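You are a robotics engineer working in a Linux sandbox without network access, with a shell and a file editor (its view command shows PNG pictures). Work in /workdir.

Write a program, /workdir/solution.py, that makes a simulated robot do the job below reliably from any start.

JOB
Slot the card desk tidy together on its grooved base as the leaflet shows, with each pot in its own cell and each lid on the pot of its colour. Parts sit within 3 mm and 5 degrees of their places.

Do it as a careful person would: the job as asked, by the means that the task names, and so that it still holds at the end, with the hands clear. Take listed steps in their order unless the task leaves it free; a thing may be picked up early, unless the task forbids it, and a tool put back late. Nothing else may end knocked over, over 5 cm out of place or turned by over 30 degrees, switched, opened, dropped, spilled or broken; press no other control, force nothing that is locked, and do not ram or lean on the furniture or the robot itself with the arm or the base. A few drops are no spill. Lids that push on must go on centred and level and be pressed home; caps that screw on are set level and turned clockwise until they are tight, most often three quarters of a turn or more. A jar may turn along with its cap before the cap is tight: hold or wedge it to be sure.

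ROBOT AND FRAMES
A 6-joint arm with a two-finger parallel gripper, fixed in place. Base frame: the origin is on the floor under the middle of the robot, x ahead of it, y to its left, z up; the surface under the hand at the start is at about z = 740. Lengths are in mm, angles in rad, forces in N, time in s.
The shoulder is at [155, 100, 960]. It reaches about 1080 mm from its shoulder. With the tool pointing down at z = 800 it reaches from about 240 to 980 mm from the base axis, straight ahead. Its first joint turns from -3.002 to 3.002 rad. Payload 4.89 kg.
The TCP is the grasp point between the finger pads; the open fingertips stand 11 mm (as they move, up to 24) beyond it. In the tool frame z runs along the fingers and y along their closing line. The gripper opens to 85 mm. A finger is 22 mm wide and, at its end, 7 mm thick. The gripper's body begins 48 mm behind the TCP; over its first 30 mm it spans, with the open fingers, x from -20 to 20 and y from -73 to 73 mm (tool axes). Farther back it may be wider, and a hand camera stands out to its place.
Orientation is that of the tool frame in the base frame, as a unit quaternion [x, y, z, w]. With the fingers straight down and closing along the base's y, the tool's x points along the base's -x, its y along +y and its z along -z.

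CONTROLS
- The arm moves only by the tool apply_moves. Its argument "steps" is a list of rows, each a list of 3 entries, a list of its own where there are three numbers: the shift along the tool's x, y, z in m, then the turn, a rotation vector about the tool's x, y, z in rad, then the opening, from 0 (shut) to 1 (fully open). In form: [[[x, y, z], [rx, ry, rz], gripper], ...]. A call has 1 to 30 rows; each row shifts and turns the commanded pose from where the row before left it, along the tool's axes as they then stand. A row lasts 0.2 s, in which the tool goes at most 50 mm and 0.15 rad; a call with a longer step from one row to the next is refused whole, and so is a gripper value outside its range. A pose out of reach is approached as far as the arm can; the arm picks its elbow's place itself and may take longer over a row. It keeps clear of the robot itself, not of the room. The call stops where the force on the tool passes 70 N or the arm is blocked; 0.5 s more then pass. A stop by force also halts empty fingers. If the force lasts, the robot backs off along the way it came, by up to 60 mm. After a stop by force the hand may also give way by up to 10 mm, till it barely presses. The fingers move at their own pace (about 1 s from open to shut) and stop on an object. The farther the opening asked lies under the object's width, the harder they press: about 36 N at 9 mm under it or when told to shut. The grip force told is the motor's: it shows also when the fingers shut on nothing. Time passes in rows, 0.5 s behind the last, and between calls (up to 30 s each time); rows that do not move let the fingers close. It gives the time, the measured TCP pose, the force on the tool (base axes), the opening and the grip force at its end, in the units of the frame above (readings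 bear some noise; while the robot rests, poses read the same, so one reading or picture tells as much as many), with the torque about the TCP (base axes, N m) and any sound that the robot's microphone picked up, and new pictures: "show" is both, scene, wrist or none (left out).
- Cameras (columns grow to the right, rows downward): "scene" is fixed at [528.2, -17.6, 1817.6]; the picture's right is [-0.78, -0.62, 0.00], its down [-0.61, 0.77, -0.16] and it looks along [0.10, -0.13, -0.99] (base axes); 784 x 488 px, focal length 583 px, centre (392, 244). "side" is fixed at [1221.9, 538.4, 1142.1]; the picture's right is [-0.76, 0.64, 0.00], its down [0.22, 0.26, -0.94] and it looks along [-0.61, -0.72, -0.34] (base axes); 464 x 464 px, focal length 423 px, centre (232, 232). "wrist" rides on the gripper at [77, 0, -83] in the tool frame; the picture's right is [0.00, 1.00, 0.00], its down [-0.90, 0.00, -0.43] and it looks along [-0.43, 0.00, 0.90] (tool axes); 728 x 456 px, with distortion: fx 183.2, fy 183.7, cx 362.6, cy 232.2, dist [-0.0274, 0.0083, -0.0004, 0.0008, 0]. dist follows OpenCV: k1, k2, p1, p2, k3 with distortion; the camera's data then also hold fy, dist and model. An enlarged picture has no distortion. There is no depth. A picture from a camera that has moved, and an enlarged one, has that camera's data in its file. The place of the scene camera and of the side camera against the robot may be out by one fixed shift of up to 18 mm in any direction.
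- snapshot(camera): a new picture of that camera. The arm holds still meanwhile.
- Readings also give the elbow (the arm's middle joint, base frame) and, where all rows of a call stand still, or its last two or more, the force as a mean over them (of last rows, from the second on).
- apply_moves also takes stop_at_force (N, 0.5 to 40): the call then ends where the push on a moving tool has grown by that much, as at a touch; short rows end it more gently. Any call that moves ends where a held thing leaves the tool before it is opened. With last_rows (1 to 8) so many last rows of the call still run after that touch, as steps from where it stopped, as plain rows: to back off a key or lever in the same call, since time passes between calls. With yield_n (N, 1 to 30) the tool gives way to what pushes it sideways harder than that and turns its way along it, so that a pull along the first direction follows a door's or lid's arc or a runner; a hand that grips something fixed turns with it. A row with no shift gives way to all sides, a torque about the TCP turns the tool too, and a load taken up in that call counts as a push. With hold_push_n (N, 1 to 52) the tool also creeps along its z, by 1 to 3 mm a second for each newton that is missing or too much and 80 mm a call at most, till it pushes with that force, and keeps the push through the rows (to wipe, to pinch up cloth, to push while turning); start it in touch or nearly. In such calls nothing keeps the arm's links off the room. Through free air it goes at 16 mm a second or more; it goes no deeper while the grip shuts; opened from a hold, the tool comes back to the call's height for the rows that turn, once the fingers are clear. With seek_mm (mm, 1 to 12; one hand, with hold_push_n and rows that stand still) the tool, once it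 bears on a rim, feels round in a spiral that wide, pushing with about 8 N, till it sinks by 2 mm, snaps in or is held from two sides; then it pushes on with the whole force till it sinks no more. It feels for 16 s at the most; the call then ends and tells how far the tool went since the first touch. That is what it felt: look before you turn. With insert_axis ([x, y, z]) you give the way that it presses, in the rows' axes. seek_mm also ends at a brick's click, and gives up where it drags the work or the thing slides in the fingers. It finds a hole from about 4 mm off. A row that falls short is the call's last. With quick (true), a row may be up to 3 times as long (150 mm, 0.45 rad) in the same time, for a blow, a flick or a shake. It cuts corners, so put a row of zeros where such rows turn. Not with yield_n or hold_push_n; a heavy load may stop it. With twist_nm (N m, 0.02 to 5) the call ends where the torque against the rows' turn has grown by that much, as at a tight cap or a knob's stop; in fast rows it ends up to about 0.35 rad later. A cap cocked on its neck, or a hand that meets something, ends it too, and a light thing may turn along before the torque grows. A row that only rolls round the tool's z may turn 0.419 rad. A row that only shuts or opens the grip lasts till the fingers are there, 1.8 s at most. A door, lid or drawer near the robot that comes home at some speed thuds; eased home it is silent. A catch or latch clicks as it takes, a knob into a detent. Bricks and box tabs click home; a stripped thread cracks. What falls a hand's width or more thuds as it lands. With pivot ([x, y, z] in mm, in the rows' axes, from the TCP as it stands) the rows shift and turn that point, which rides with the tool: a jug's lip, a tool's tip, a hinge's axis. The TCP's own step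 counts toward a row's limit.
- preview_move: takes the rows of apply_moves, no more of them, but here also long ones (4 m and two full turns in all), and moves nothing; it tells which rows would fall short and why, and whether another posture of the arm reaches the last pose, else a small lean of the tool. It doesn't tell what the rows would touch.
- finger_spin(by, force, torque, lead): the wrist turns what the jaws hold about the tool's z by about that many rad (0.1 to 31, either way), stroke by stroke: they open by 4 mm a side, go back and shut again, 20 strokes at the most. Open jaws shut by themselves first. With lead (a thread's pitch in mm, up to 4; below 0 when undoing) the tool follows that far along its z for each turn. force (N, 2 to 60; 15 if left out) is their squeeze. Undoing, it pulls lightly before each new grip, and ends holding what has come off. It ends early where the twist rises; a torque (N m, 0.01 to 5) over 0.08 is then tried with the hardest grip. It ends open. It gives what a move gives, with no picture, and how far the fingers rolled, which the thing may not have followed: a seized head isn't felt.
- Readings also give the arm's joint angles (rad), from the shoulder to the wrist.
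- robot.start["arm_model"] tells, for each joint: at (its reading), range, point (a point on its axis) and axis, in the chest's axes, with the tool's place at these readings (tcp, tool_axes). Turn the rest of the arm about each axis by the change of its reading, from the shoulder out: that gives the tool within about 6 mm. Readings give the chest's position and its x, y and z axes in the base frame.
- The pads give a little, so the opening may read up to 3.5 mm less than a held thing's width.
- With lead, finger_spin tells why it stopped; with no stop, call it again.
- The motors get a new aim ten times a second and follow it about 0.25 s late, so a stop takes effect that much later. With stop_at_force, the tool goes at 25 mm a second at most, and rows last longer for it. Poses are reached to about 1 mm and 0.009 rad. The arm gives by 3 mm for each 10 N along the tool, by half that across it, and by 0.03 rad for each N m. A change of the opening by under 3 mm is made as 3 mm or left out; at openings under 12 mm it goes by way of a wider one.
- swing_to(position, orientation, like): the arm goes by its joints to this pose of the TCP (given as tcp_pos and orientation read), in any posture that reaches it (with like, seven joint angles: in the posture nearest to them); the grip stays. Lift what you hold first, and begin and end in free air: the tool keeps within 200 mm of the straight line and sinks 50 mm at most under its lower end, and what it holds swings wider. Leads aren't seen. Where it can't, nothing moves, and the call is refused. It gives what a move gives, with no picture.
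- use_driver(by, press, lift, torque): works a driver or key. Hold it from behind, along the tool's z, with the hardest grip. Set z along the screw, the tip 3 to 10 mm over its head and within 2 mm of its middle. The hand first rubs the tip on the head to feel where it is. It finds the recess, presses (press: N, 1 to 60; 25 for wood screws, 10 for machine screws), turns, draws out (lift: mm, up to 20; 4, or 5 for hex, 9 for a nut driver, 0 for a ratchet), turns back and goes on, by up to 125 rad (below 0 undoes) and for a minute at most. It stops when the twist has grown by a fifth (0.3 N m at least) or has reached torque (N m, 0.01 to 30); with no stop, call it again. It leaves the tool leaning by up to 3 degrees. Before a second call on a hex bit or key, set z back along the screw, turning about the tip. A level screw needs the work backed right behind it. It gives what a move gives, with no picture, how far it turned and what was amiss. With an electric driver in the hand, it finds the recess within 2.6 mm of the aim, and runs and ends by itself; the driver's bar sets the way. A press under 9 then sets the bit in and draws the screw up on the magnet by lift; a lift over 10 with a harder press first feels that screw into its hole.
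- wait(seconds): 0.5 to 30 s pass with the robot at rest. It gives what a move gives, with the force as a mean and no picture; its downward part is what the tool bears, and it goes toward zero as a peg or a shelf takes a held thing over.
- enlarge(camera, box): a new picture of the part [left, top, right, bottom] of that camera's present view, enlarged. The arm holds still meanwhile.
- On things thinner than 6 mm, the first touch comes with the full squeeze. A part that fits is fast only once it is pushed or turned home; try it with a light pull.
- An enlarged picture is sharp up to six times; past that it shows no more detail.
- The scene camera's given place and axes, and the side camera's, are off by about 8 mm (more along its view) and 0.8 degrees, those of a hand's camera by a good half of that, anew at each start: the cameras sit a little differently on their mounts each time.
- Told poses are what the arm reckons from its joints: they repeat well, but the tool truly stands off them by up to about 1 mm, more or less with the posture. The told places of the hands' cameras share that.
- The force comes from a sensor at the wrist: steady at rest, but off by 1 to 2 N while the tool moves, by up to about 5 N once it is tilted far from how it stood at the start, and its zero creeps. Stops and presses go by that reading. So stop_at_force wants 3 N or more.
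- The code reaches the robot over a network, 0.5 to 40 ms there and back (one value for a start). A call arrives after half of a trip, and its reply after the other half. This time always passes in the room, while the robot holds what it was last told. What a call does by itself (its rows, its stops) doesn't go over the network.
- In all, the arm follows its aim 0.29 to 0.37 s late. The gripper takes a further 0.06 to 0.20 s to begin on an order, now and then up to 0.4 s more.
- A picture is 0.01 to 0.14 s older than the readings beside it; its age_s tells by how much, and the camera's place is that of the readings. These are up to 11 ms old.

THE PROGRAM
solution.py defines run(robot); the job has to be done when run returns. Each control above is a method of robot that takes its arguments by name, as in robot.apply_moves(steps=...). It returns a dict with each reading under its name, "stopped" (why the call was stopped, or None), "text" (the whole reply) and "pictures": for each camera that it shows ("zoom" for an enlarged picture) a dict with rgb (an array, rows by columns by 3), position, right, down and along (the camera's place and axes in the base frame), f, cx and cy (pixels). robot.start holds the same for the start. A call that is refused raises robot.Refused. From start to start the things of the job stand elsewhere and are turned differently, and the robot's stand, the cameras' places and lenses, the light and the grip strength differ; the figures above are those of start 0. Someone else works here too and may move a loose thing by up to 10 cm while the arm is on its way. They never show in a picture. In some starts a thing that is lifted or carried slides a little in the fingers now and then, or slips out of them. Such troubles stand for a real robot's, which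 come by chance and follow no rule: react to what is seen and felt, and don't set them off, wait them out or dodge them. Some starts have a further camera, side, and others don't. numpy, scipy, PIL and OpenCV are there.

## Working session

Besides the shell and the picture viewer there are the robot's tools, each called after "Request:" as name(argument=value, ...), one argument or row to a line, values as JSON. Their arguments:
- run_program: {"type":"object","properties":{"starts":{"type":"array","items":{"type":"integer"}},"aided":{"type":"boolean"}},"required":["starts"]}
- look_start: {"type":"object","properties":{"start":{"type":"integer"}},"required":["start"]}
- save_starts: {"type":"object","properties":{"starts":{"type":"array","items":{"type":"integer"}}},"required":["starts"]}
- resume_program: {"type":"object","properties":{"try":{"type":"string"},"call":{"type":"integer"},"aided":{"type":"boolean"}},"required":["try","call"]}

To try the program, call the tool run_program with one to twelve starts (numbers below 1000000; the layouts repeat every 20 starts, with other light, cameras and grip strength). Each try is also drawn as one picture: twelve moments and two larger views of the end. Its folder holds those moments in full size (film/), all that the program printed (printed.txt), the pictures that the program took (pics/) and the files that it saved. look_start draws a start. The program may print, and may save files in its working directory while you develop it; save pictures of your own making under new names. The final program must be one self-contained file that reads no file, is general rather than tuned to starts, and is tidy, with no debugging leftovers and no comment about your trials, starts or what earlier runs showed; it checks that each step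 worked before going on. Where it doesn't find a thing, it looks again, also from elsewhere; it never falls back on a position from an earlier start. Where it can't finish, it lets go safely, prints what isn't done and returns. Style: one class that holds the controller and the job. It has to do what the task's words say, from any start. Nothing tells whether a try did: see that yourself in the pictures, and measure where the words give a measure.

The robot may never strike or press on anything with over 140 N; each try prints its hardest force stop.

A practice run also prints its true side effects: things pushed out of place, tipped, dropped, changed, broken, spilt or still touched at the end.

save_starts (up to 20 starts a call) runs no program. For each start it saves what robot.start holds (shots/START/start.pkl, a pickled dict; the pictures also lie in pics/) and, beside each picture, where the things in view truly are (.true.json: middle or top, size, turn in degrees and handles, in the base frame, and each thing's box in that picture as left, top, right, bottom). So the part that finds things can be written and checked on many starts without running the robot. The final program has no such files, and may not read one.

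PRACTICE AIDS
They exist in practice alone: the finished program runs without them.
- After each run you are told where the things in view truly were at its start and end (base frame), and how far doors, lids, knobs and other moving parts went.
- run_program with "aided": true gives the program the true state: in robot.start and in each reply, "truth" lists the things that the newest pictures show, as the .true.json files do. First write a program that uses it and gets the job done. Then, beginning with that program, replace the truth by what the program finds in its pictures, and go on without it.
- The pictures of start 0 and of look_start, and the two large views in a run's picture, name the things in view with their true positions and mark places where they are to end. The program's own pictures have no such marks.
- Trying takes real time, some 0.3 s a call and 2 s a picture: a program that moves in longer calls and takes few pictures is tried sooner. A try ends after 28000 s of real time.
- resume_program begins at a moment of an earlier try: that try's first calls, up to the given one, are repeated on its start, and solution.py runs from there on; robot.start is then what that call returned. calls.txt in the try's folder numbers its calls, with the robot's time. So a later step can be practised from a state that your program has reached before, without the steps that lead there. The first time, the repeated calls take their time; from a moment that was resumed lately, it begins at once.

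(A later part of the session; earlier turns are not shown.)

```bash
cd /workdir; cat dev/src/c_shapes.py
```

```text
from b_arm import *


# ---------------------------------------------------------------- shapes of the things

def edge_model(edges, boxes, spacing):
    """Points along edges given as (start, end, face normal, face normal, bright side), and solid boxes."""
    rows = []
    for start, end, first, second, bright in edges:
        start, end = np.array(start, float), np.array(end, float)
        margin = min(1 / length(end - start), 1 / 3)
        for t in np.linspace(margin, 1 - margin, max(2, int(length(end - start) / spacing))):
            rows.append([start + t * (end - start), unit(end - start), first, second, bright])
    points, along, first, second, bright = np.array(rows, float).transpose(1, 0, 2)
    return Record(points=points, along=along, first=first, second=second, bright=bright, boxes=boxes)


def joined(pieces):
    """One edge model from pieces given as (pose, edge model)."""
    ways = {name: np.concatenate([getattr(model, name) @ T[:3, :3].T for T, model in pieces])
            for name in ("along", "first", "second", "bright")}
    return Record(points=np.concatenate([apply(T, model.points) for T, model in pieces]),
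                  boxes=[b for T, model in pieces for b in placed(T, model.boxes)], **ways)


def loop(points, face, lit=0):
    """The edges of a level polygon, anticlockwise; lit is 1 where its inside is the brighter side."""
    points = np.array(points, float)
    outs = np.cross(unit(np.roll(points, -1, 0) - points), UP)
    return [(start, end, face, out, -lit * out) for start, end, out in zip(points, np.roll(points, -1, 0), outs)]


def ring(half_x, half_y, z, face=UP, lit=0, y=0.0):
    return loop([(-half_x, y - half_y, z), (half_x, y - half_y, z),
                 (half_x, y + half_y, z), (-half_x, y + half_y, z)], face, lit)


def base_edges():
    """The label, the grooves and the rim. The origin is the middle of the top; the label lies towards -y."""
    grooves = [ring(GROOVE_LENGTH / 2, GROOVE_WIDTH / 2, 0, lit=-1, y=y) for y in (-PITCH, 0, PITCH)]
    rim = ring(92, 72.5, 0)[::2] + ring(99.5, 65, 0)[1::2]
    return ring(30, 4, 0, lit=1, y=-65), sum(grooves, []), rim


def grip(tips, width, cost, deeper=0.0, round=False, detour=np.inf):
    """A way to hold a part, by the pose of the fingertips in its frame. Across a wide span the squeeze is light.

    deeper is how much farther the fingers may go, unless they touch what the part lies on. detour is the
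    cost of getting from this hold to one with which the part can be seated, where that is sure to work.
    """
    return Record(pose=backed(tips, fingertip(width)), width=width, gap=width + 12, cost=cost, deeper=deeper,
                  squeeze=width - 2 if width > 20 else 0.0, round=round, detour=detour)


ON_RAILS = Record(ys=np.array(LANES[1:]) - RACK_PITCH / 2, z=RAIL_HEIGHT, slotted=False, on_base=False)
IN_LANES = Record(ys=LANES, z=0.0, slotted=True, on_base=False)
IN_GROOVES = Record(ys=(-PITCH, 0, PITCH), z=-GROOVE_DEPTH, slotted=True, on_base=True)


def rests(hull, turn, cost, site=ON_RAILS):
    """Ways to set a part down for a new hold. The cost tells how far that leaves it from a good hold."""
    points = apply(pose(turn=turn), corners(hull))
    middle = (points.min(0) + points.max(0)) / 2
    stance = pose(-np.array([*middle[:2], points[:, 2].min()]), turn)
    return [Record(pose=flat(x, y, site.z, np.radians(yaw)) @ stance, cost=cost + abs(x) / 25, site=site)
            for y, yaw, x in product(site.ys, range(0, 360, 180 if site.slotted else 30), (0, -25, 25))]


TAPS = np.array([(0, 0), (0, 1), (0, -1), (0, 0), (1, 0), (-1, 0), (1, 1), (-1, -1), (1, -1), (-1, 1),
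                 (0, 2), (0, -2), (2, 0), (-2, 0)])
SLIT_TAPS = np.array([(0, y) for y in (0, 1, -1, 0, 2, -2, 1, -1, 3, -3, 4, -4, 5, -5, 2.5, -2.5, 3.5, -3.5)])


def fit_of(entry, caught, press, stride):
    """How a part goes into an opening: how deep, under which height it is sure to be in, with what force,
    and in which steps along its x and y the opening is felt for."""
    return Record(entry=entry, caught=caught, press=press, stride=np.array(stride))


def shape(kind, model, marks, hull, sides, grips, rests, seat, play, coloured=None):
    """What is known of a kind of part. Its origin is the middle of its underside.

    marks are edges that stand out from above, sides is the order of its symmetry, and play is how far off
    it may be from where it is expected.
    """
    rng = np.random.default_rng(0)
    body = [apply(middle, rng.uniform(-1, 1, (int(np.prod(half) / 25) + 1, 3)) * np.maximum(half - 1.2, 0))
            for middle, half in coloured or model.boxes]
    bounds = middle, half = box(*np.column_stack([corners(model.boxes).min(0), corners(model.boxes).max(0)]))
    halo = apply(middle, np.array(list(product(np.linspace(-1, 1, 5), repeat=3))) * (half + 7) * (half > CARD))
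    turns = [flat(0, 0, 0, 2 * np.pi * k / sides) for k in range(sides)]
    grips = [g for g in grips if clearance(g.pose[None], hand_boxes(g.gap), model.boxes)[0] > 1]
    hub = (coloured or [bounds])[0][0][:3, 3]
    return Record(kind=kind, model=model, hull=corners(hull), body=np.concatenate(body), bounds=bounds, half=half,
                  halo=np.unique(halo[distances(halo, [bounds])[:, 0] > 5], axis=0), turns=turns, seat=seat,
                  play=np.array(play), thin=half[1] < CARD, hub=hub, marks=edge_model(marks, [], 20.0),
                  grips=[replaced(g, pose=turn @ g.pose) for turn in turns for g in grips],
                  rests=[replaced(rest, pose=rest.pose @ turn) for turn in turns for rest in rests])


def spanning_grips(points, leans, beyond):
    """Grips across a pot or a lid's plate, the fingertips a little beyond one of the points."""
    return [grip(backed(downward(point, yaw, pitch), -beyond), POT, 6.0)
            for point, yaw, pitch in product(points, (0, np.pi), np.radians(leans))]


def wall_model(half, height, slots, slots_up):
    """A slotted wall that runs along x; the mouths of its slots are chamfered."""
    gap, depth, wide, high = 1.9, 21.0, 2.3, 4.5
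    ends = [-half] + [slot + side * gap for slot in slots for side in (-1, 1)] + [half]
    spine, root, waist, mouth = np.abs(height * slots_up - np.array([height, depth, high, 0]))
    outline, boxes = [(-half, spine)], [box(half, CARD / 2, (spine, root))]
    for left, right in zip(ends[::2], ends[1::2]):
        outline += [(left, root)] * (left != -half)
        outline += [(left, waist), (left + wide, mouth), (right - wide, mouth), (right, waist)]
        outline += [(right, root)] * (right != half)
        boxes.append(box((left, right), CARD / 2, (spine, waist)))
        boxes.append(box((left + wide, right - wide), CARD / 2, (root, mouth)))
    points = np.insert(np.array(outline + [(half, spine)]), 1, 0.0, axis=1)
    across = np.array([0.0, 1.0, 0.0])
    normals = np.cross(unit(np.roll(points, -1, 0) - points), across) * (1 if slots_up else -1)
    edges = []
    for i, (point, following) in enumerate(zip(points, np.roll(points, -1, 0))):
        edges.append((point - across * CARD / 2, point + across * CARD / 2, normals[i - 1], normals[i], 0 * UP))
        for face in (across, -across):
            edges.append((point + face * CARD / 2, following + face * CARD / 2, face, normals[i], 0 * UP))
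    return edge_model(edges, boxes, 3.0)


def wall_shape(kind, half, height, slots, slots_up, holds, seat):
    """A wall is pinched by its faces, best between two slots with the camera towards its nearer end.

    One that lies flat is taken across its height and stood on end in a slit, where it can be pinched,
    if need be first by its upper end to turn it round.
    """
    hull, grips = [box(half, CARD / 2, (0, height))], []
    overturned, lying = pose((0, 0, height), (np.pi, 0, 0)), pose((0, 0, height / 2), (-np.pi / 2, 0, 0))
    for (x, dear), yaw, pitch in product(holds + ((half - 8, 5),), (0, np.pi), np.radians(range(-50, 51, 10))):
        for pads, shallow in ((31, 0), (40, 1), (height + 3, 4)):
            tips = backed(downward((x, 0, pads + 5 * abs(np.sin(pitch))), yaw, pitch), -14)
            cost = dear + (yaw > 0 and x > 0) * 2.5 + abs(pitch) * 3.5 + shallow
            grips += [grip(tips, CARD, cost), grip(overturned @ tips, CARD, cost)]
    grips += [grip(downward((half - depth, 0, height / 2), yaw, pitch), CARD, depth / 40, detour=12.0)
              for depth, yaw, pitch in product((32, 50), (0, np.pi), np.radians((-90, 90)))]
    solid = [x for x in (0, 14, 25, 38, 50, 62, half - 5.5) if x < half - 5 and min(abs(x - s) for s in slots) > 7]
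    for x, side, yaw, pitch in product(solid, (-1, 1), (0, np.pi), np.radians((0, -30, 30, -40, 40))):
        tips = downward((side * x, 0, 0.7), yaw, pitch) @ pose((11 * np.sign(pitch), 0, 0))
        grips.append(grip(lying @ tips, height, 8 + abs(x - 45) / 15 + abs(pitch) * 3, deeper=3.5))
    stands = rests(hull, (0, 0, 0), 0, IN_LANES) + rests(hull, (np.pi / 2, 0, 0), 12)
    stands += rests(hull, (0, np.pi / 2, 0), 4, IN_LANES) + rests(hull, (0, np.pi / 2, 0), 4, IN_GROOVES)
    return shape(kind, wall_model(half, height, slots, slots_up), ring(half, 2, height, lit=1), hull, 2, grips,
                 stands, seat, (2, 1, 1, 0.04, 0.01, 0.01))


def pot_shape(height):
    """An open square pot, pinched by one of its sides."""
    outer, inner = POT / 2, POT / 2 - CARD
    mouth = ring(inner, inner, height, lit=-1)
    edges = ring(outer, outer, height) + mouth + ring(outer, outer, 0, -UP)
    boxes = [box(outer, outer, (0, CARD))]
    for side in (-1, 1):
        boxes.append(box((side * inner, side * outer), outer, (0, height)))
        boxes.append(box(outer, (side * inner, side * outer), (0, height)))
        edges += [((side * outer, other * outer, 0), (side * outer, other * outer, height),
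                   (side, 0, 0), (0, other, 0), 0 * UP) for other in (-1, 1)]
    rim = (0, outer - CARD / 2, height)
    grips = [grip(backed(downward(rim, yaw, np.radians(side * lean)), -depth), CARD, lean / 15)
             for lean, depth in ((0, min(height - 45.5, 24.0)), (25, 15.0), (45, 13.0))
             for side in ((-1, 1) if lean else (1,)) for yaw in (0, np.pi)]
    grips += spanning_grips([(0, 0, z) for z in (20, height / 2, height - 20)], range(0, 360, 45), 6)
    hull = [box(outer, outer, (0, height))]
    stands = rests(hull, (0, 0, 0), 0) + rests(hull, (0, np.pi / 2, 0), 8)
    return shape("pot", edge_model(edges, boxes, 2.5), mouth, hull, 4, grips, stands,
                 fit_of(42.0, 35.0, 6.0, (1.3, 1.3)), (2, 2, 1.5, 0.03, 0.03, 0.04))


def turned_edges(profile, sides=16):
    """The facet edges of a round body; profile lists (radius, height) from its foot to its top."""
    profile = np.array(profile, float)
    normals = unit(np.diff(profile, axis=0)[:, ::-1] * (1, -1))
    step = 2 * np.pi / sides

    def spun(pair, k):
        return np.array([pair[0] * np.cos(k * step), pair[0] * np.sin(k * step), pair[1]])

    edges = [(spun(point, k - 0.5), spun(point, k + 0.5), spun(below, k), spun(above, k), 0 * UP)
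             for point, below, above in zip(profile[1:], normals, normals[1:]) for k in range(sides)]
    return edges + [(spun(low, k), spun(high, k), spun(normal, k - 0.5), spun(normal, k + 0.5), 0 * UP)
                    for low, high, normal in zip(profile, profile[1:], normals) if normal[0] > 0.9
                    for k in range(sides)]


def lid_shape():
    """A plate with a plug under it, held by its round knob."""
    outer, plug, top, knob, height = POT / 2, 18.75, PLUG + CARD, 7.85, 26.0
    edges = ring(outer, outer, top) + ring(outer, outer, PLUG, -UP) + ring(plug, plug, 0.3, -UP)
    edges += turned_edges([(5, 13), (7.1, 13.8), (knob, 15.7), (knob, 23.3), (7.1, 25.2), (5, height), (0, height)])
    card = [box(outer, outer, (PLUG, top)), box(plug, plug, (0, PLUG))]
    model = edge_model(edges, card + [box(5.3, 5.3, (top, height - 0.5))], 2.5)
    grips = [grip(downward((0, 0, top + 2.5 + 11 * abs(np.sin(pitch))), yaw, pitch), 2 * knob, yaw + 8 * abs(pitch),
                  round=True) for yaw, pitch in product((0, np.pi / 4), np.radians((0, -25, 25, -45, 45)))]
    grips += spanning_grips([(0, 0, PLUG + 1)], range(70, 291, 10), 4)
    stands = [rest for lean, cost in ((0, 0), (25, 2), (45, 5), (132, 12))
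              for rest in rests(model.boxes, (0, np.radians(lean), 0), cost)]
    return shape("lid", model, ring(7, 7, height, lit=1), card, 4, grips, stands, fit_of(PLUG, 3.5, 8.0, (1.0, 1.0)),
                 (2, 2, 2, 0.05, 0.05, 0.04), coloured=card[:1])


BASE = edge_model(sum(base_edges(), []), [box(100, 73, (TABLE_Z - BASE_Z, 0))], 3.0)
BASE.marks = edge_model(base_edges()[0] * 3 + base_edges()[1], [], 20.0)

# The rack's origin is the middle of its board's top. The short walls stand in the four lanes towards -y.
RAILS = [y + side * 4.5 for y in LANES for side in (-1, 1)]
RACK_RIM = ring(99, 119, 0, lit=1)
RACK = edge_model(RACK_RIM + [edge for y in RAILS for edge in ring(RAIL_REACH, 2.5, RAIL_HEIGHT, y=y)],
                  [box(99, 119.5, (TABLE_Z - BOARD_Z, 0))]
                  + [box(RAIL_REACH, (y - 2.5, y + 2.5), (0, RAIL_HEIGHT)) for y in RAILS], 3.0)
RACK.marks = edge_model(RACK_RIM, [], 20.0)

# The board on which some of the pots and lids stand.
BOARD = edge_model(ring(155, 119, 0, lit=1), [box(155, 119, (TABLE_Z - BOARD_Z, 0))], 20.0)

# The leaflet's origin is the middle of its lower edge; it leans back towards +y.
SHEET = pose(turn=(np.radians(60), 0, 0))
LEAFLET_BOXES = placed(SHEET, [box(210, (0, 297), 2)]) + [box(210, (60, 200), (0, 100))]

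SLIT = fit_of(GROOVE_DEPTH, 4.0, 4.0, (0.0, 0.7))
LONG_WALL = wall_shape("long wall", 88.0, 52.0, (-75, -25, 25, 75), True, ((50, 0), (0, 3)), SLIT)
SHORT_WALL = wall_shape("short wall", 63.0, 42.0, (-50, 0, 50), False, ((25, 0),), fit_of(42.0, 36.5, 6.0, (3.0, 2.0)))
LOW_POT, LID = pot_shape(58.0), lid_shape()
KNOB = np.array(list(product((-2, 2), (-2, 2), (19, 22))))
RACKED = [SHORT_WALL] * 4 + [LONG_WALL] * 3


def centre(part):
    return apply(part.pose, part.form.bounds[0][:3, 3])


def lies_low(part):
    """Whether a part is a fallen wall or a lid, on or near the table."""
    flat_wall = part.form.thin and abs(part.pose[2, 1]) > 0.7
    return (flat_wall or part.form is LID) and apply(part.pose, part.form.hull)[:, 2].min() < BASE_Z + 8


def standing(form, T):
    """A pose and its play. If it is nearly level on one of the known surfaces, it is made exactly so."""
    level = min(LEVELS, key=lambda z: abs(z - T[2, 3]))
    if T[2, 2] < 0.995 or abs(level - T[2, 3]) > 3:
        return T, form.play
    return flat(*T[:2, 3], level, heading(T)), form.play * (1, 1, 0.2, 1 if form.thin else 0.2, 0.2, 1)


def push_points(frame, half):
    """Where a lying box can be pushed: a point on a side, the level way into it, and whether it is central."""
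    level = np.argsort(np.abs(frame[2, :3]))[:2]
    for (i, j), side, offset in product(permutations(level), (-1, 1), (0, -0.4, 0.4, -0.9, 0.9)):
        point = frame[:3, 3] + side * half[i] * frame[:3, i] + offset * half[j] * frame[:3, j]
        yield point, unit(-side * frame[:3, i] * (1, 1, 0)), abs(offset) < 0.5


def pushed(frame, half, point, shift):
    """The pose of a lying box after a point of it has been pushed along; it turns about its centre of friction."""
    lever = (point - frame[:3, 3]) * (1, 1, 0)
    angle = np.cross(lever, shift)[2] / (half @ half / 3 + lever @ lever)
    return pose(point + shift, UP * angle) @ pose(-point) @ frame


def leaflet_steps():
    """The places to fill, in the leaflet's order: (name, shape, colour, pose on the base)."""
    back, front = PITCH / 2, -PITCH / 2
    steps = [(f"{name} long wall", LONG_WALL, "grey", flat(0, y, -GROOVE_DEPTH))
             for name, y in (("back", PITCH), ("middle", 0), ("front", -PITCH))]
    steps += [(f"short wall {k + 1}", SHORT_WALL, "grey", flat((k - 1.5) * PITCH, 0, 0, np.pi / 2)) for k in range(4)]
    pots = {"blue": (LOW_POT, PITCH, back), "orange": (pot_shape(78.0), 0, back),
            "teal": (pot_shape(92.0), -PITCH, back), "green": (LOW_POT, PITCH, front),
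            "yellow": (LOW_POT, 0, front), "red": (LOW_POT, -PITCH, front)}
    steps += [(f"{colour} pot", form, colour, flat(x, y, 0)) for colour, (form, x, y) in pots.items()]
    steps += [(f"{colour} lid", LID, colour, flat(*pots[colour][1:], LID_Z - BASE_Z))
              for colour in ("green", "yellow", "red", "blue")]
    return steps
```

```bash
cd /workdir; cat dev/src/d_pictures.py
```

```text
from c_shapes import *


# ---------------------------------------------------------------- pictures

def make_view(picture, mount=np.eye(4), gains=1.0, screens=()):
    """A picture without distortion. mount corrects its camera's pose; screens are boxes in front of it."""
    axes = np.column_stack([picture["right"], picture["down"], picture["along"]])
    told = pose(picture["position"], Rotation.from_matrix(axes).as_matrix())
    image = cv2.GaussianBlur(picture["rgb"].astype(np.float32), (0, 0), 0.8)
    return Record(image=image, told=told, pose=told @ mount, gains=gains, f=picture["f"],
                  centre=np.array([picture["cx"], picture["cy"]]) - 0.5, screens=list(screens))


def project(view, points):
    local = apply(inverse(view.pose), points)
    return view.f * local[..., :2] / np.maximum(local[..., 2:], 1.0) + view.centre


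def cast(view, pixels, z):
    """Where the rays through pixels come down to the height z."""
    rays = np.insert((pixels - view.centre) / view.f, 2, 1.0, axis=-1) @ view.pose[:3, :3].T
    return view.pose[:3, 3] + rays * ((z - view.pose[2, 3]) / np.minimum(rays[..., 2], -0.05))[..., None]


def shown(view, points, others=()):
    """Indices of the points that lie in the picture with nothing in front of them."""
    pixels = project(view, points)
    chosen = np.flatnonzero(((pixels > 3) & (pixels < np.array(view.image.shape[1::-1]) - 4)).all(-1))
    return chosen[~hidden(view.pose[:3, 3], points[chosen], view.screens + list(others))]


def sample(image, pixels):
    grid = pixels.reshape(len(pixels), -1, 2).astype(np.float32)
    values = cv2.remap(image, grid, None, cv2.INTER_LINEAR, borderMode=cv2.BORDER_REPLICATE)
    return values.reshape(pixels.shape[:-1] + image.shape[2:])


def white_balance(view, base):
    """Channel gains that give the base's wood its own colour."""
    spots = apply(base, list(product(range(-80, 81, 4), (-35, -15, 15, 35), [0])))
    gains = BASE_TINT / np.median(sample(view.image, project(view, spots[shown(view, spots)])), axis=0)
    return gains / gains.mean()


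def hsv(view):
    return cv2.split(cv2.cvtColor(np.float32(view.image * view.gains), cv2.COLOR_RGB2HSV))


def colour_mask(view, colour):
    low, high, least, most = COLOURS[colour]
    hue, saturation, value = hsv(view)
    return np.uint8(((hue - low) % 360 <= high - low) & (saturation >= least) & (saturation <= most) & (value > 12))


def coverage(views, form, colour, T, others, if_hidden=0.0):
    """The share of a part's visible body that has its colour, less that of a lid's knob, which is bare wood."""
    own, shares = placed(T, form.model.boxes) * (form is LID), []
    for view in views:
        mask = colour_mask(view, colour)
        body, knob = (project(view, points[shown(view, points, others + screens)]) for points, screens in
                      ((apply(T, form.body), own[-1:]), (apply(T, KNOB), own[:-1])))
        if len(body) >= 8:
            shares.append(sample(mask, body).mean() - (sample(mask, knob).mean() if own and len(knob) else 0))
    return np.mean(shares or if_hidden)


# ---------------------------------------------------------------- coarse searches

COMPASS = np.array([np.cos(np.arange(24) * np.pi / 12), np.sin(np.arange(24) * np.pi / 12)])


def top_view(view, image, frame, half, step):
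    """The image as seen from straight above the plane z = 0 of frame, about its origin."""
    T = inverse(view.pose) @ frame
    lens = np.array([[view.f, 0, view.centre[0]], [0, view.f, view.centre[1]], [0, 0, 1]])
    cells = np.array([[step, 0, -half * step], [0, step, -half * step], [0, 0, 1]])
    return cv2.warpPerspective(image, lens @ T[:3, [0, 1, 3]] @ cells, (2 * half + 1,) * 2,
                               flags=cv2.INTER_LINEAR | cv2.WARP_INVERSE_MAP, borderValue=np.nan)


def scan(view, pattern, middle, radius, yaws, step=2.0):
    """The level pose within radius of middle at which most of the pattern's edges show, and their share."""
    blur = max(0.1, 0.5 * step * view.f / length(view.pose[:3, 3] - middle))
    shade = cv2.GaussianBlur(np.log(view.image.mean(2) + 12), (0, 0), blur)
    cells, ways = np.round(pattern.points[:, :2] / step).astype(int), np.abs(pattern.bright).argmax(1)
    levels = pattern.points[:, 2].round()
    rim, size = np.abs(cells).max() + 2, int(radius / step)
    best = Record(support=-1.0)
    for yaw in yaws:
        total = np.zeros((2 * size + 1,) * 2, np.int16)
        for z in np.unique(levels):
            plan = top_view(view, shade, flat(*middle[:2], middle[2] + z, yaw), size + rim, step)
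            for way, smear in enumerate(((1, 5), (5, 1))):
                slope = np.nan_to_num(cv2.Sobel(plan, -1, 1 - way, way, ksize=1))
                slope = np.clip(cv2.blur(slope, smear) * 160, -32, 32).astype(np.int16)
                for i in np.flatnonzero((levels == z) & (ways == way)):
                    u, v = cells[i] + rim
                    window = slope[v:v + 2 * size + 1, u:u + 2 * size + 1]
                    (np.add if pattern.bright[i, way] > 0 else np.subtract)(total, window, out=total)
        _, score, _, (u, v) = cv2.minMaxLoc(total)
        if score / 32 / len(cells) > best.support:
            best = Record(pose=flat(*middle, yaw) @ flat((u - size) * step, (v - size) * step, 0),
                          support=score / 32 / len(cells))
    return best


def find_rack(view, near):
    """The rack, found by its board and its white walls and turned so that all its walls are grey."""
    marks = joined([(np.eye(4), RACK.marks)] + [(flat(0, y, 0), SHORT_WALL.marks) for y in LANES[:4]])
    found = scan(view, marks, np.array([*near[:2], BOARD_Z]), 450, np.radians(np.arange(0, 360, 2)))
    walls = np.concatenate([form.body + (0, y, 0) for form, y in zip(RACKED, LANES)])
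    options = [found.pose @ flat(0, k * RACK_PITCH, 0, yaw) for k in range(-3, 4) for yaw in (0, np.pi)]
    saturation = hsv(view)[1]
    found.pose = min(options, key=lambda T: sample(saturation, project(view, apply(T, walls))).mean())
    return found


def find_board(view, near):
    """The boxes of the pots' board; none if it is not seen."""
    found = scan(view, BOARD, np.array([*near[:2], BOARD_Z]), 450, np.radians(np.arange(0, 180, 2)))
    return placed(found.pose, BOARD.boxes) * bool(found.support > 0.45)


def find_leaflet(view, near):
    """The pose at which the leaning sheet covers print, has a white margin and ends against the table."""
    hue, saturation, value = hsv(view)
    white = (saturation < 0.16) & (value > 0.6 * np.percentile(value[saturation < 0.16], 95))
    wood = (saturation > 0.2) & (np.abs(hue - 28) < 18)
    paper = np.pad(cv2.GaussianBlur(np.float32(white) - wood, (0, 0), 1.2), 1)
    dense = cv2.blur(np.float32(white), (21, 21))
    ink = np.pad(np.clip(np.minimum(dense, 1 - dense) * 6, 0, 1), 1)
    across, up = np.linspace(-1, 1, 9), np.linspace(0, 1, 6)
    rim = np.array([*product(across, (0, 1)), *product((-1, 1), up[1:-1])])
    panels = [(x, y, 0) for x in (-150, -50, 50, 150) for y in (70, 190)]

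    def read(image, places, points):
        x, y, z = apply(SHEET, points).T
        cos, sin = np.cos(places[:, 2:]), np.sin(places[:, 2:])
        world = [places[:, :1] + cos * x - sin * y, places[:, 1:2] + sin * x + cos * y, TABLE_Z + z + 0 * cos]
        return sample(image, project(view, np.stack(world, axis=-1)) + 1)

    def merits(places, inset):
        inner, outer = (read(paper, places, np.insert(rim * (210 - d, 297 - 2 * d) + (0, d), 2, 0, axis=1))
                        for d in (inset, -inset))
        return (np.minimum(inner - outer, 2 * inner).mean(1) + read(ink, places, panels).mean(1)) / 3

    place, score = np.array([*near[:2], 0.0]), 0.0
    for steps, stride, inset in (((18, 18, 20), (25, 25, 0.155), 18), ((7, 7, 5), (6, 6, 0.035), 8),
                                 ((5, 5, 4), (2.5, 2.5, 0.012), 5)):
        places = place + np.array(list(product(*(range(-n, n + 1) for n in steps)))) * stride
        merit = np.concatenate([merits(chunk, inset) for chunk in np.array_split(places, 4)])
        place, score = places[merit.argmax()], merit.max()
    return Record(pose=flat(*place[:2], TABLE_Z, place[2]), support=score)


def blobs(view, mask, least, most):
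    """The outlines of the mask's patches that are between least and most mm2 large on the table."""
    mask = cv2.morphologyEx(mask, cv2.MORPH_OPEN, np.ones((3, 3), np.uint8))
    outlines = [c[:, 0].astype(float) for c in cv2.findContours(mask, cv2.RETR_EXTERNAL, cv2.CHAIN_APPROX_NONE)[0]]
    depths = [apply(inverse(view.pose), cast(view, c.mean(0), BASE_Z + 10))[2] for c in outlines]
    return [c for c, depth in zip(outlines, depths)
            if least < cv2.contourArea(np.float32(c)) * (depth / view.f) ** 2 < most]


def attitudes(form):
    """Rotations in which a pot or a lid may rest, and how unusual each is."""
    leans = [(0, 1, 0.0), (15, 8, 0.15), (90, 4, 0.3), (180, 1, 0.4)]
    leans += [(27, 8, 0.2), (130, 4, 0.4)] if form is LID else [(75, 4, 0.5), (105, 4, 0.5)]
    found = [(flat(0, 0, 0, np.radians(yaw + 360 * k / ways)) @ pose(turn=(np.radians(lean), 0, 0))
              @ flat(0, 0, 0, -2 * np.pi * k / ways), unusual)
             for lean, ways, unusual in leans for k in range(ways) for yaw in range(0, 90, 9)]
    return np.array([T for T, _ in found]), np.array([unusual for _, unusual in found])


def match_outline(view, form, outline, levels=(744.0,)):
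    """Poses of a pot or lid whose silhouette is like the outline, the best first, and their misfits in mm."""
    wanted = (outline @ COMPASS).max(0) + 0.5
    turns, unusual = attitudes(form)
    poses, unusual = np.tile(turns, (len(levels), 1, 1)), np.tile(unusual, len(levels))
    floor = np.repeat(levels, len(turns))
    spokes = (form.hull - form.hull.mean(0)) @ poses[:, :3, :3].transpose(0, 2, 1)
    height = floor - (corners(form.model.boxes) - form.hull.mean(0)).dot(poses[:, 2, :3].T).min(0)
    pixels = np.tile(outline.mean(0), (len(poses), 1))
    for _ in range(4):
        middles = cast(view, pixels, height)
        scale = apply(inverse(view.pose), middles)[:, 2:] / view.f
        misfit = np.clip((wanted - (project(view, middles[:, None] + spokes) @ COMPASS).max(1)) * scale, -6, 6)
        pixels += 2 * (misfit / scale) @ COMPASS.T / COMPASS.shape[1]
    poses[:, :3, 3] = middles - poses[:, :3, :3] @ form.hull.mean(0)
    cost = np.abs(misfit).mean(1) + unusual + (floor - min(levels)) / 100
    return poses[np.argsort(cost)], np.sort(cost)


# ---------------------------------------------------------------- fitting edge models

def visible_edges(view, model, T, others=(), most=700):
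    """Indices of the model's edge points that the view shows."""
    sight = unit(apply(inverse(T), view.pose[:3, 3]) - model.points)
    first, second = (sight * model.first).sum(1), (sight * model.second).sum(1)
    sharp = (model.first * model.second).sum(1) < 0.5
    facing = np.where(sharp, np.maximum(first, second) > 0.01, first * second < 0)
    chosen = np.flatnonzero(facing & (np.abs((sight * model.along).sum(1)) < 0.97))
    chosen = chosen[shown(view, apply(T, model.points[chosen]), placed(T, model.boxes) + list(others))]
    return chosen[::len(chosen) // most + 1]


def edge_profiles(view, model, T, chosen, reach):
    """Edge points in the picture, their normals, and how sharply the colour changes within reach along them."""
    points = model.points[chosen]
    pixels = project(view, apply(T, points))
    along = unit(project(view, apply(T, points + model.along[chosen])) - pixels)
    normal = along[:, ::-1] * (1, -1)
    bright = ((project(view, apply(T, points + model.bright[chosen])) - pixels) * normal).sum(1).round(6)
    grid = (pixels[:, None, None] + np.arange(-reach - 1, reach + 2)[:, None, None] * normal[:, None, None]
            + np.array([-2, 0, 2])[:, None] * along[:, None, None])
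    colours = sample(view.image, grid).mean(2)
    change = (colours[:, 2:] - colours[:, :-2]) / 2
    strength = length(change) / np.sqrt(colours[:, 1:-1].mean(-1) + 25) * (change.sum(-1) * bright[:, None] >= 0)
    return Record(view=view, points=points, pixels=pixels, normal=normal, strength=strength)


def match_edges(view, model, T, chosen, reach):
    """For each edge point the best edge in the picture within reach pixels."""
    seen = edge_profiles(view, model, T, chosen, reach + 1)
    before, here, after = seen.strength[:, :-2], seen.strength[:, 1:-1], seen.strength[:, 2:]
    steps = np.arange(-reach, reach + 1)
    merit = np.sqrt(np.minimum(here, 2.0)) * np.exp(-(steps / reach) ** 2)
    merit *= (here >= before) & (here > after) & (here > 0.25)
    rows, best = np.arange(len(chosen)), merit.argmax(1)
    before, here, after = before[rows, best], here[rows, best], after[rows, best]
    offset = steps[best] + 0.5 * (after - before) / np.maximum(2 * here - before - after, 1e-6)
    found = merit[rows, best] > 0
    return Record(view=view, found=found, points=seen.points[found], normal=seen.normal[found],
                  pixels=(seen.pixels + offset[:, None] * seen.normal)[found])


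def misses(matches, T):
    """Distances in pixels between matched edges and the model's at pose T."""
    return np.concatenate([((project(m.view, apply(T, m.points)) - m.pixels) * m.normal).sum(1) for m in matches])


def slopes(residuals, x):
    r = residuals(x)
    return r, np.column_stack([(residuals(x + 1e-3 * e) - r) / 1e-3 for e in np.eye(len(x))])


def solve(residuals, x, scales):
    """Robust least squares from x on, for parameters that are expected to be zero within one."""
    for scale in scales:
        r, J = slopes(residuals, x)
        weight = 0.5 / (1 + (r / scale) ** 2) ** 2
        x = x - np.linalg.solve(J.T @ (J * weight[:, None]) + np.eye(len(x)), J.T @ (r * weight) + x)
    return x


def importance(J):
    """Weights for edge points, so that the few that fix a direction count as much as the many that fix another."""
    leverage = ((J @ np.linalg.inv(J.T @ J + 20 * np.eye(J.shape[1]))) * J).sum(1)
    weight = np.clip(leverage / max(leverage.mean(), 1e-9), 0.6, 8)
    return np.float32(weight / weight.sum())


def climb(seen, J, x):
    """Searches widely round x (in units of its spread) for where the edge points gather most contrast."""
    rng, weight = np.random.default_rng(0), importance(J)
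    strength = np.concatenate([s.strength for s in seen])
    reach = strength.shape[1] // 2
    peak = (strength >= np.roll(strength, 1, 1)) & (strength > np.roll(strength, -1, 1))
    reward = np.float32(np.sqrt(np.clip(strength - 0.15, 0, 1.5)) * peak)
    reward[:, [0, -1]] = 0
    power, ways = np.linalg.eigh(J.T @ (J * weight[:, None]))
    pace = np.sqrt(np.maximum(power, 1e-9))
    strides = (np.linspace(-3, 3, 100)[:, None, None] * ways.T).reshape(-1, 6)
    best, width = np.zeros((1, 6)), np.clip(pace.max(), 2.0, 24.0)
    while width > 0.6:
        spread = np.minimum(width / pace, 1.0 if len(best) == 1 else 0.5)
        tries = np.concatenate([best, best[0] + strides, best[rng.integers(len(best), size=1200)]
                                + (rng.normal(size=(1200, 6)) * spread) @ ways.T])
        blur = max(width / 2.5, 0.9)
        soft = cv2.GaussianBlur(reward, (2 * int(3 * blur) + 1, 1), blur) * blur * 2.5
        cells = np.clip(np.float32(tries) @ np.float32(J.T) + reach + 0.5, 0, 2 * reach).astype(np.int32)
        merit = soft[np.arange(len(J)), cells] @ weight - 0.004 * ((tries + x) ** 2).sum(1)
        best, width = tries[np.argsort(-merit)[:20]], width / 1.7
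    return x + best[0]


def fit(views, model, guess, sigma, others=(), climbs=1):
    """The pose, within about sigma of guess, at which the model's edges lie on the pictures'.

    support is the share of its visible edge points that the pictures bear out, and asked their number;
    score counts those borne out against the rest.
    """
    def at(z):
        return nudged(guess, z * np.asarray(sigma))

    x = np.zeros(6)
    for stage in range(climbs + 1):
        sights = [(view, visible_edges(view, model, at(x), others)) for view in views]
        sights = [(view, chosen) for view, chosen in sights if len(chosen)]
        if sum(len(chosen) for _, chosen in sights) < 8:
            return Record(pose=guess, support=0.0, asked=0, score=0.0, matches=[])
        seen = [edge_profiles(view, model, at(x), chosen, 64 if stage < climbs else 1) for view, chosen in sights]
        J = slopes(lambda z: misses(seen, at(z)), x)[1]
        if stage < climbs:
            x = climb(seen, J, x)
    for reach in (3, 2):
        matches = [match_edges(view, model, at(x), chosen, reach) for view, chosen in sights]
        x = solve(lambda z: misses(matches, at(z)), x, (reach, reach / 2))
    weight = importance(J)[np.concatenate([m.found for m in matches])]
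    hits = np.abs(misses(matches, at(x))) < 1.3
    return Record(pose=at(x), support=weight @ hits, asked=len(J), score=hits.sum() - 0.6 * len(J), matches=matches)


def outline_misfit(view, form, T, outline):
    """How far, in mm, a part's silhouette lies from the outline on average."""
    hull = apply(T, form.hull)
    misfit = (outline @ COMPASS).max(0) + 0.5 - (project(view, hull) @ COMPASS).max(0)
    return np.abs(misfit).mean() * abs(apply(inverse(view.pose), hull.mean(0))[2]) / view.f


def recognise(view, form, colour, outline, others):
    """The pose of a pot or lid that best explains a coloured patch, and how well it does."""
    poses, costs = match_outline(view, form, outline)
    best, tried = Record(pose=poses[0], merit=0.0), []
    for guess in poses[costs < min(costs[0] + 1.0, 4.5)]:
        if len(tried) < 4 and all(guess[:3, 2] @ other[:3, 2] < 0.98 for other in tried):
            tried.append(guess)
            found = fit([view], form.model, guess, (3, 3, 4, 0.08, 0.08, 0.08), others, 2)
            found.merit = found.support * coverage([view], form, colour, found.pose, others)
            found.merit -= min(outline_misfit(view, form, found.pose, outline), 4) / 20
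            found.merit += (found.support - 0.6) * found.asked / 300
            best = max(best, found, key=lambda option: option.merit)
    return best


def prefer(expected, other, margin):
    """The expected fit, unless the other is better borne out by a margin."""
    return other if other.support > expected.support + margin else expected


def right_way_round(views, form, found, others):
    """A pot's two ends look alike. But seen from the front, its mouth is shaded inside and its bottom is even."""
    turned = fit(views, form.model, found.pose @ pose(2 * form.half[2] * UP, (np.pi, 0, 0)), form.play / 2, others)
    mouth = [(x, y, 2 * form.half[2]) for x, y in product(np.linspace(-20, 20, 9), repeat=2)]
    for view, (near, far) in product(views, permutations((found, turned))):
        face = apply(near.pose, mouth)
        seen = face[shown(view, face, others)]
        if len(seen) > 50 and unit(view.pose[:3, 3] - face.mean(0)) @ near.pose[:3, 2] > 0.55:
            dark, light = np.percentile(sample(view.image, project(view, seen)).mean(1) + 5, (10, 90))
            return near if light > 1.7 * dark else far
    return turned if turned.score > found.score + 18 * len(views) and turned.support > 0.6 else found


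def refine(views, form, guess, others):
    """A part's pose near guess."""
    found = prefer(fit(views, form.model, *standing(form, guess), others),
                   fit(views, form.model, guess, 2.5 * form.play, others, 2), 0.12)
    return right_way_round(views, form, found, others) if form.kind == "pot" else found


# ---------------------------------------------------------------- finding a fallen part

CELL, GRID = 4.0, np.array([100, 100, 60])
TUMBLES = np.array([flat(0, 0, 0, yaw) @ pose(turn=(0, pitch, 0)) @ pose(turn=(roll, 0, 0))
                    for yaw in np.radians(range(0, 180, 5)) for pitch in np.radians((0, -7, 7, -15, 15, -26, 26, 90))
                    for roll in np.radians(range(0, 360, 15))])


def cells(offsets):
    """Steps in the flattened grid of cells."""
    return np.int32(np.round(offsets / CELL)) @ np.array([GRID[1] * GRID[2], GRID[2], 1])


def unexplained(view, colour, known):
    """The colour's mask without the known boxes and the view's screens."""
    mask = colour_mask(view, colour)
    for solid in known + view.screens:
        points = corners([(solid[0], solid[1] + 1.5)])
        if apply(inverse(view.pose), points)[:, 2].min() > 5:
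            cv2.fillConvexPoly(mask, cv2.convexHull(np.int32(project(view, points))), 0)
    return cv2.morphologyEx(mask, cv2.MORPH_OPEN, np.ones((3, 3), np.uint8))


def evidence(views, colour, points, twins, others):
    """For each point, from -1 to 1, how well the views agree that something new of the colour is there."""
    votes = []
    for view in views:
        reach = np.ones((int(CELL * view.f / length(view.pose[:3, 3] - points.mean(0)) / 2) * 2 + 1,) * 2, np.uint8)
        rating = 1.2 * colour_mask(view, colour) + 0.8 * unexplained(view, colour, twins) - 1
        votes.append(sample(cv2.dilate(np.float32(rating), reach), project(view, points).reshape(500, -1, 2)).ravel())
    likely = np.flatnonzero((np.max(votes, axis=0) > 0.5) | (np.min(votes, axis=0) > 0) & (colour in PAINTS))
    total = np.full(len(points), -1.0)
    total[likely] = 0
    for view, vote in zip(views, votes):
        seen = likely[shown(view, points[likely], twins + others)]
        total[seen] += vote[seen] / len(views)
    return total


def tumbled(form, points, volume):
    """Poses in any attitude, unlike each other, at which a part fills what the volume of evidence shows."""
    inner, outer = form.body[::len(form.body) // 60 + 1] - form.hub, form.halo - form.hub
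    crowd = cv2.blur(np.maximum(volume, 0).reshape(GRID), (5, 5)).ravel()
    spots, scores, poses = np.argsort(-volume - crowd)[:2500:5], [], []
    for T in TUMBLES:
        inside, outside = (volume.take(spots[:, None] + cells(apply(T, body)), mode="clip") for body in (inner, outer))
        scores.append(inside.mean(1) - 0.5 * np.maximum(outside + 0.3, 0).mean(1))
    order = np.argsort(-np.max(scores, axis=1))
    stances = np.digitize(np.abs(TUMBLES[order, 2, 1 if form.thin else 2]), (0.35, 0.9))
    for stance in range(3):
        for k in order[stances == stance][:300]:
            T = shifted(TUMBLES[k], points[spots[scores[k].argmax()]]) @ pose(-form.hub)
            if len(poses) < 7 * (stance + 1) and all(
                    min(length(apply(T @ turn, form.hull) - apply(other, form.hull)).max() for turn in form.turns) > 14
                    for other in poses):
                poses.append(T)
    return poses


def hunt(views, form, colour, middle, twins, others, guesses=()):
    """The pose of a part near middle that the views show; twins are known things of its colour."""
    origin = np.array([*(middle[:2] - CELL * GRID[:2] / 2), TABLE_Z + 2 - 6 * CELL])
    points = origin + CELL * np.indices(GRID).reshape(3, -1).T
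    volume = np.float32(evidence(views, colour, points, twins, others))
    volume[points[:, 2] < TABLE_Z - 2] = -1

    def rate(guess, expected=False):
        found = fit(views, form.model, guess, (3, 3, 3, 0.12, 0.06, 0.06), twins + others, 2)
        body = apply(found.pose, form.body)
        share = coverage(views, form, colour, found.pose, twins + others)
        possible = (corners(placed(found.pose, form.model.boxes))[:, 2].min() > TABLE_Z - 4
                    and np.median(distances(body, twins + others).min(1)) > 0.7)
        news = max(volume.take(cells(body - origin), mode="clip").mean(), 0.6 * share if expected else -1)
        found.merit = found.support * (0.7 + 0.3 * news) * (possible and share > 0.5 and found.asked > 40)
        return found

    options = sorted(map(rate, tumbled(form, points, volume)), key=lambda found: found.score)
    options += [rate(found.pose @ pose(form.hub, (np.pi, 0, 0)) @ pose(-form.hub)) for found in options[-3:]]
    return max(options + [rate(guess, True) for guess in guesses], key=lambda found: found.merit)
```

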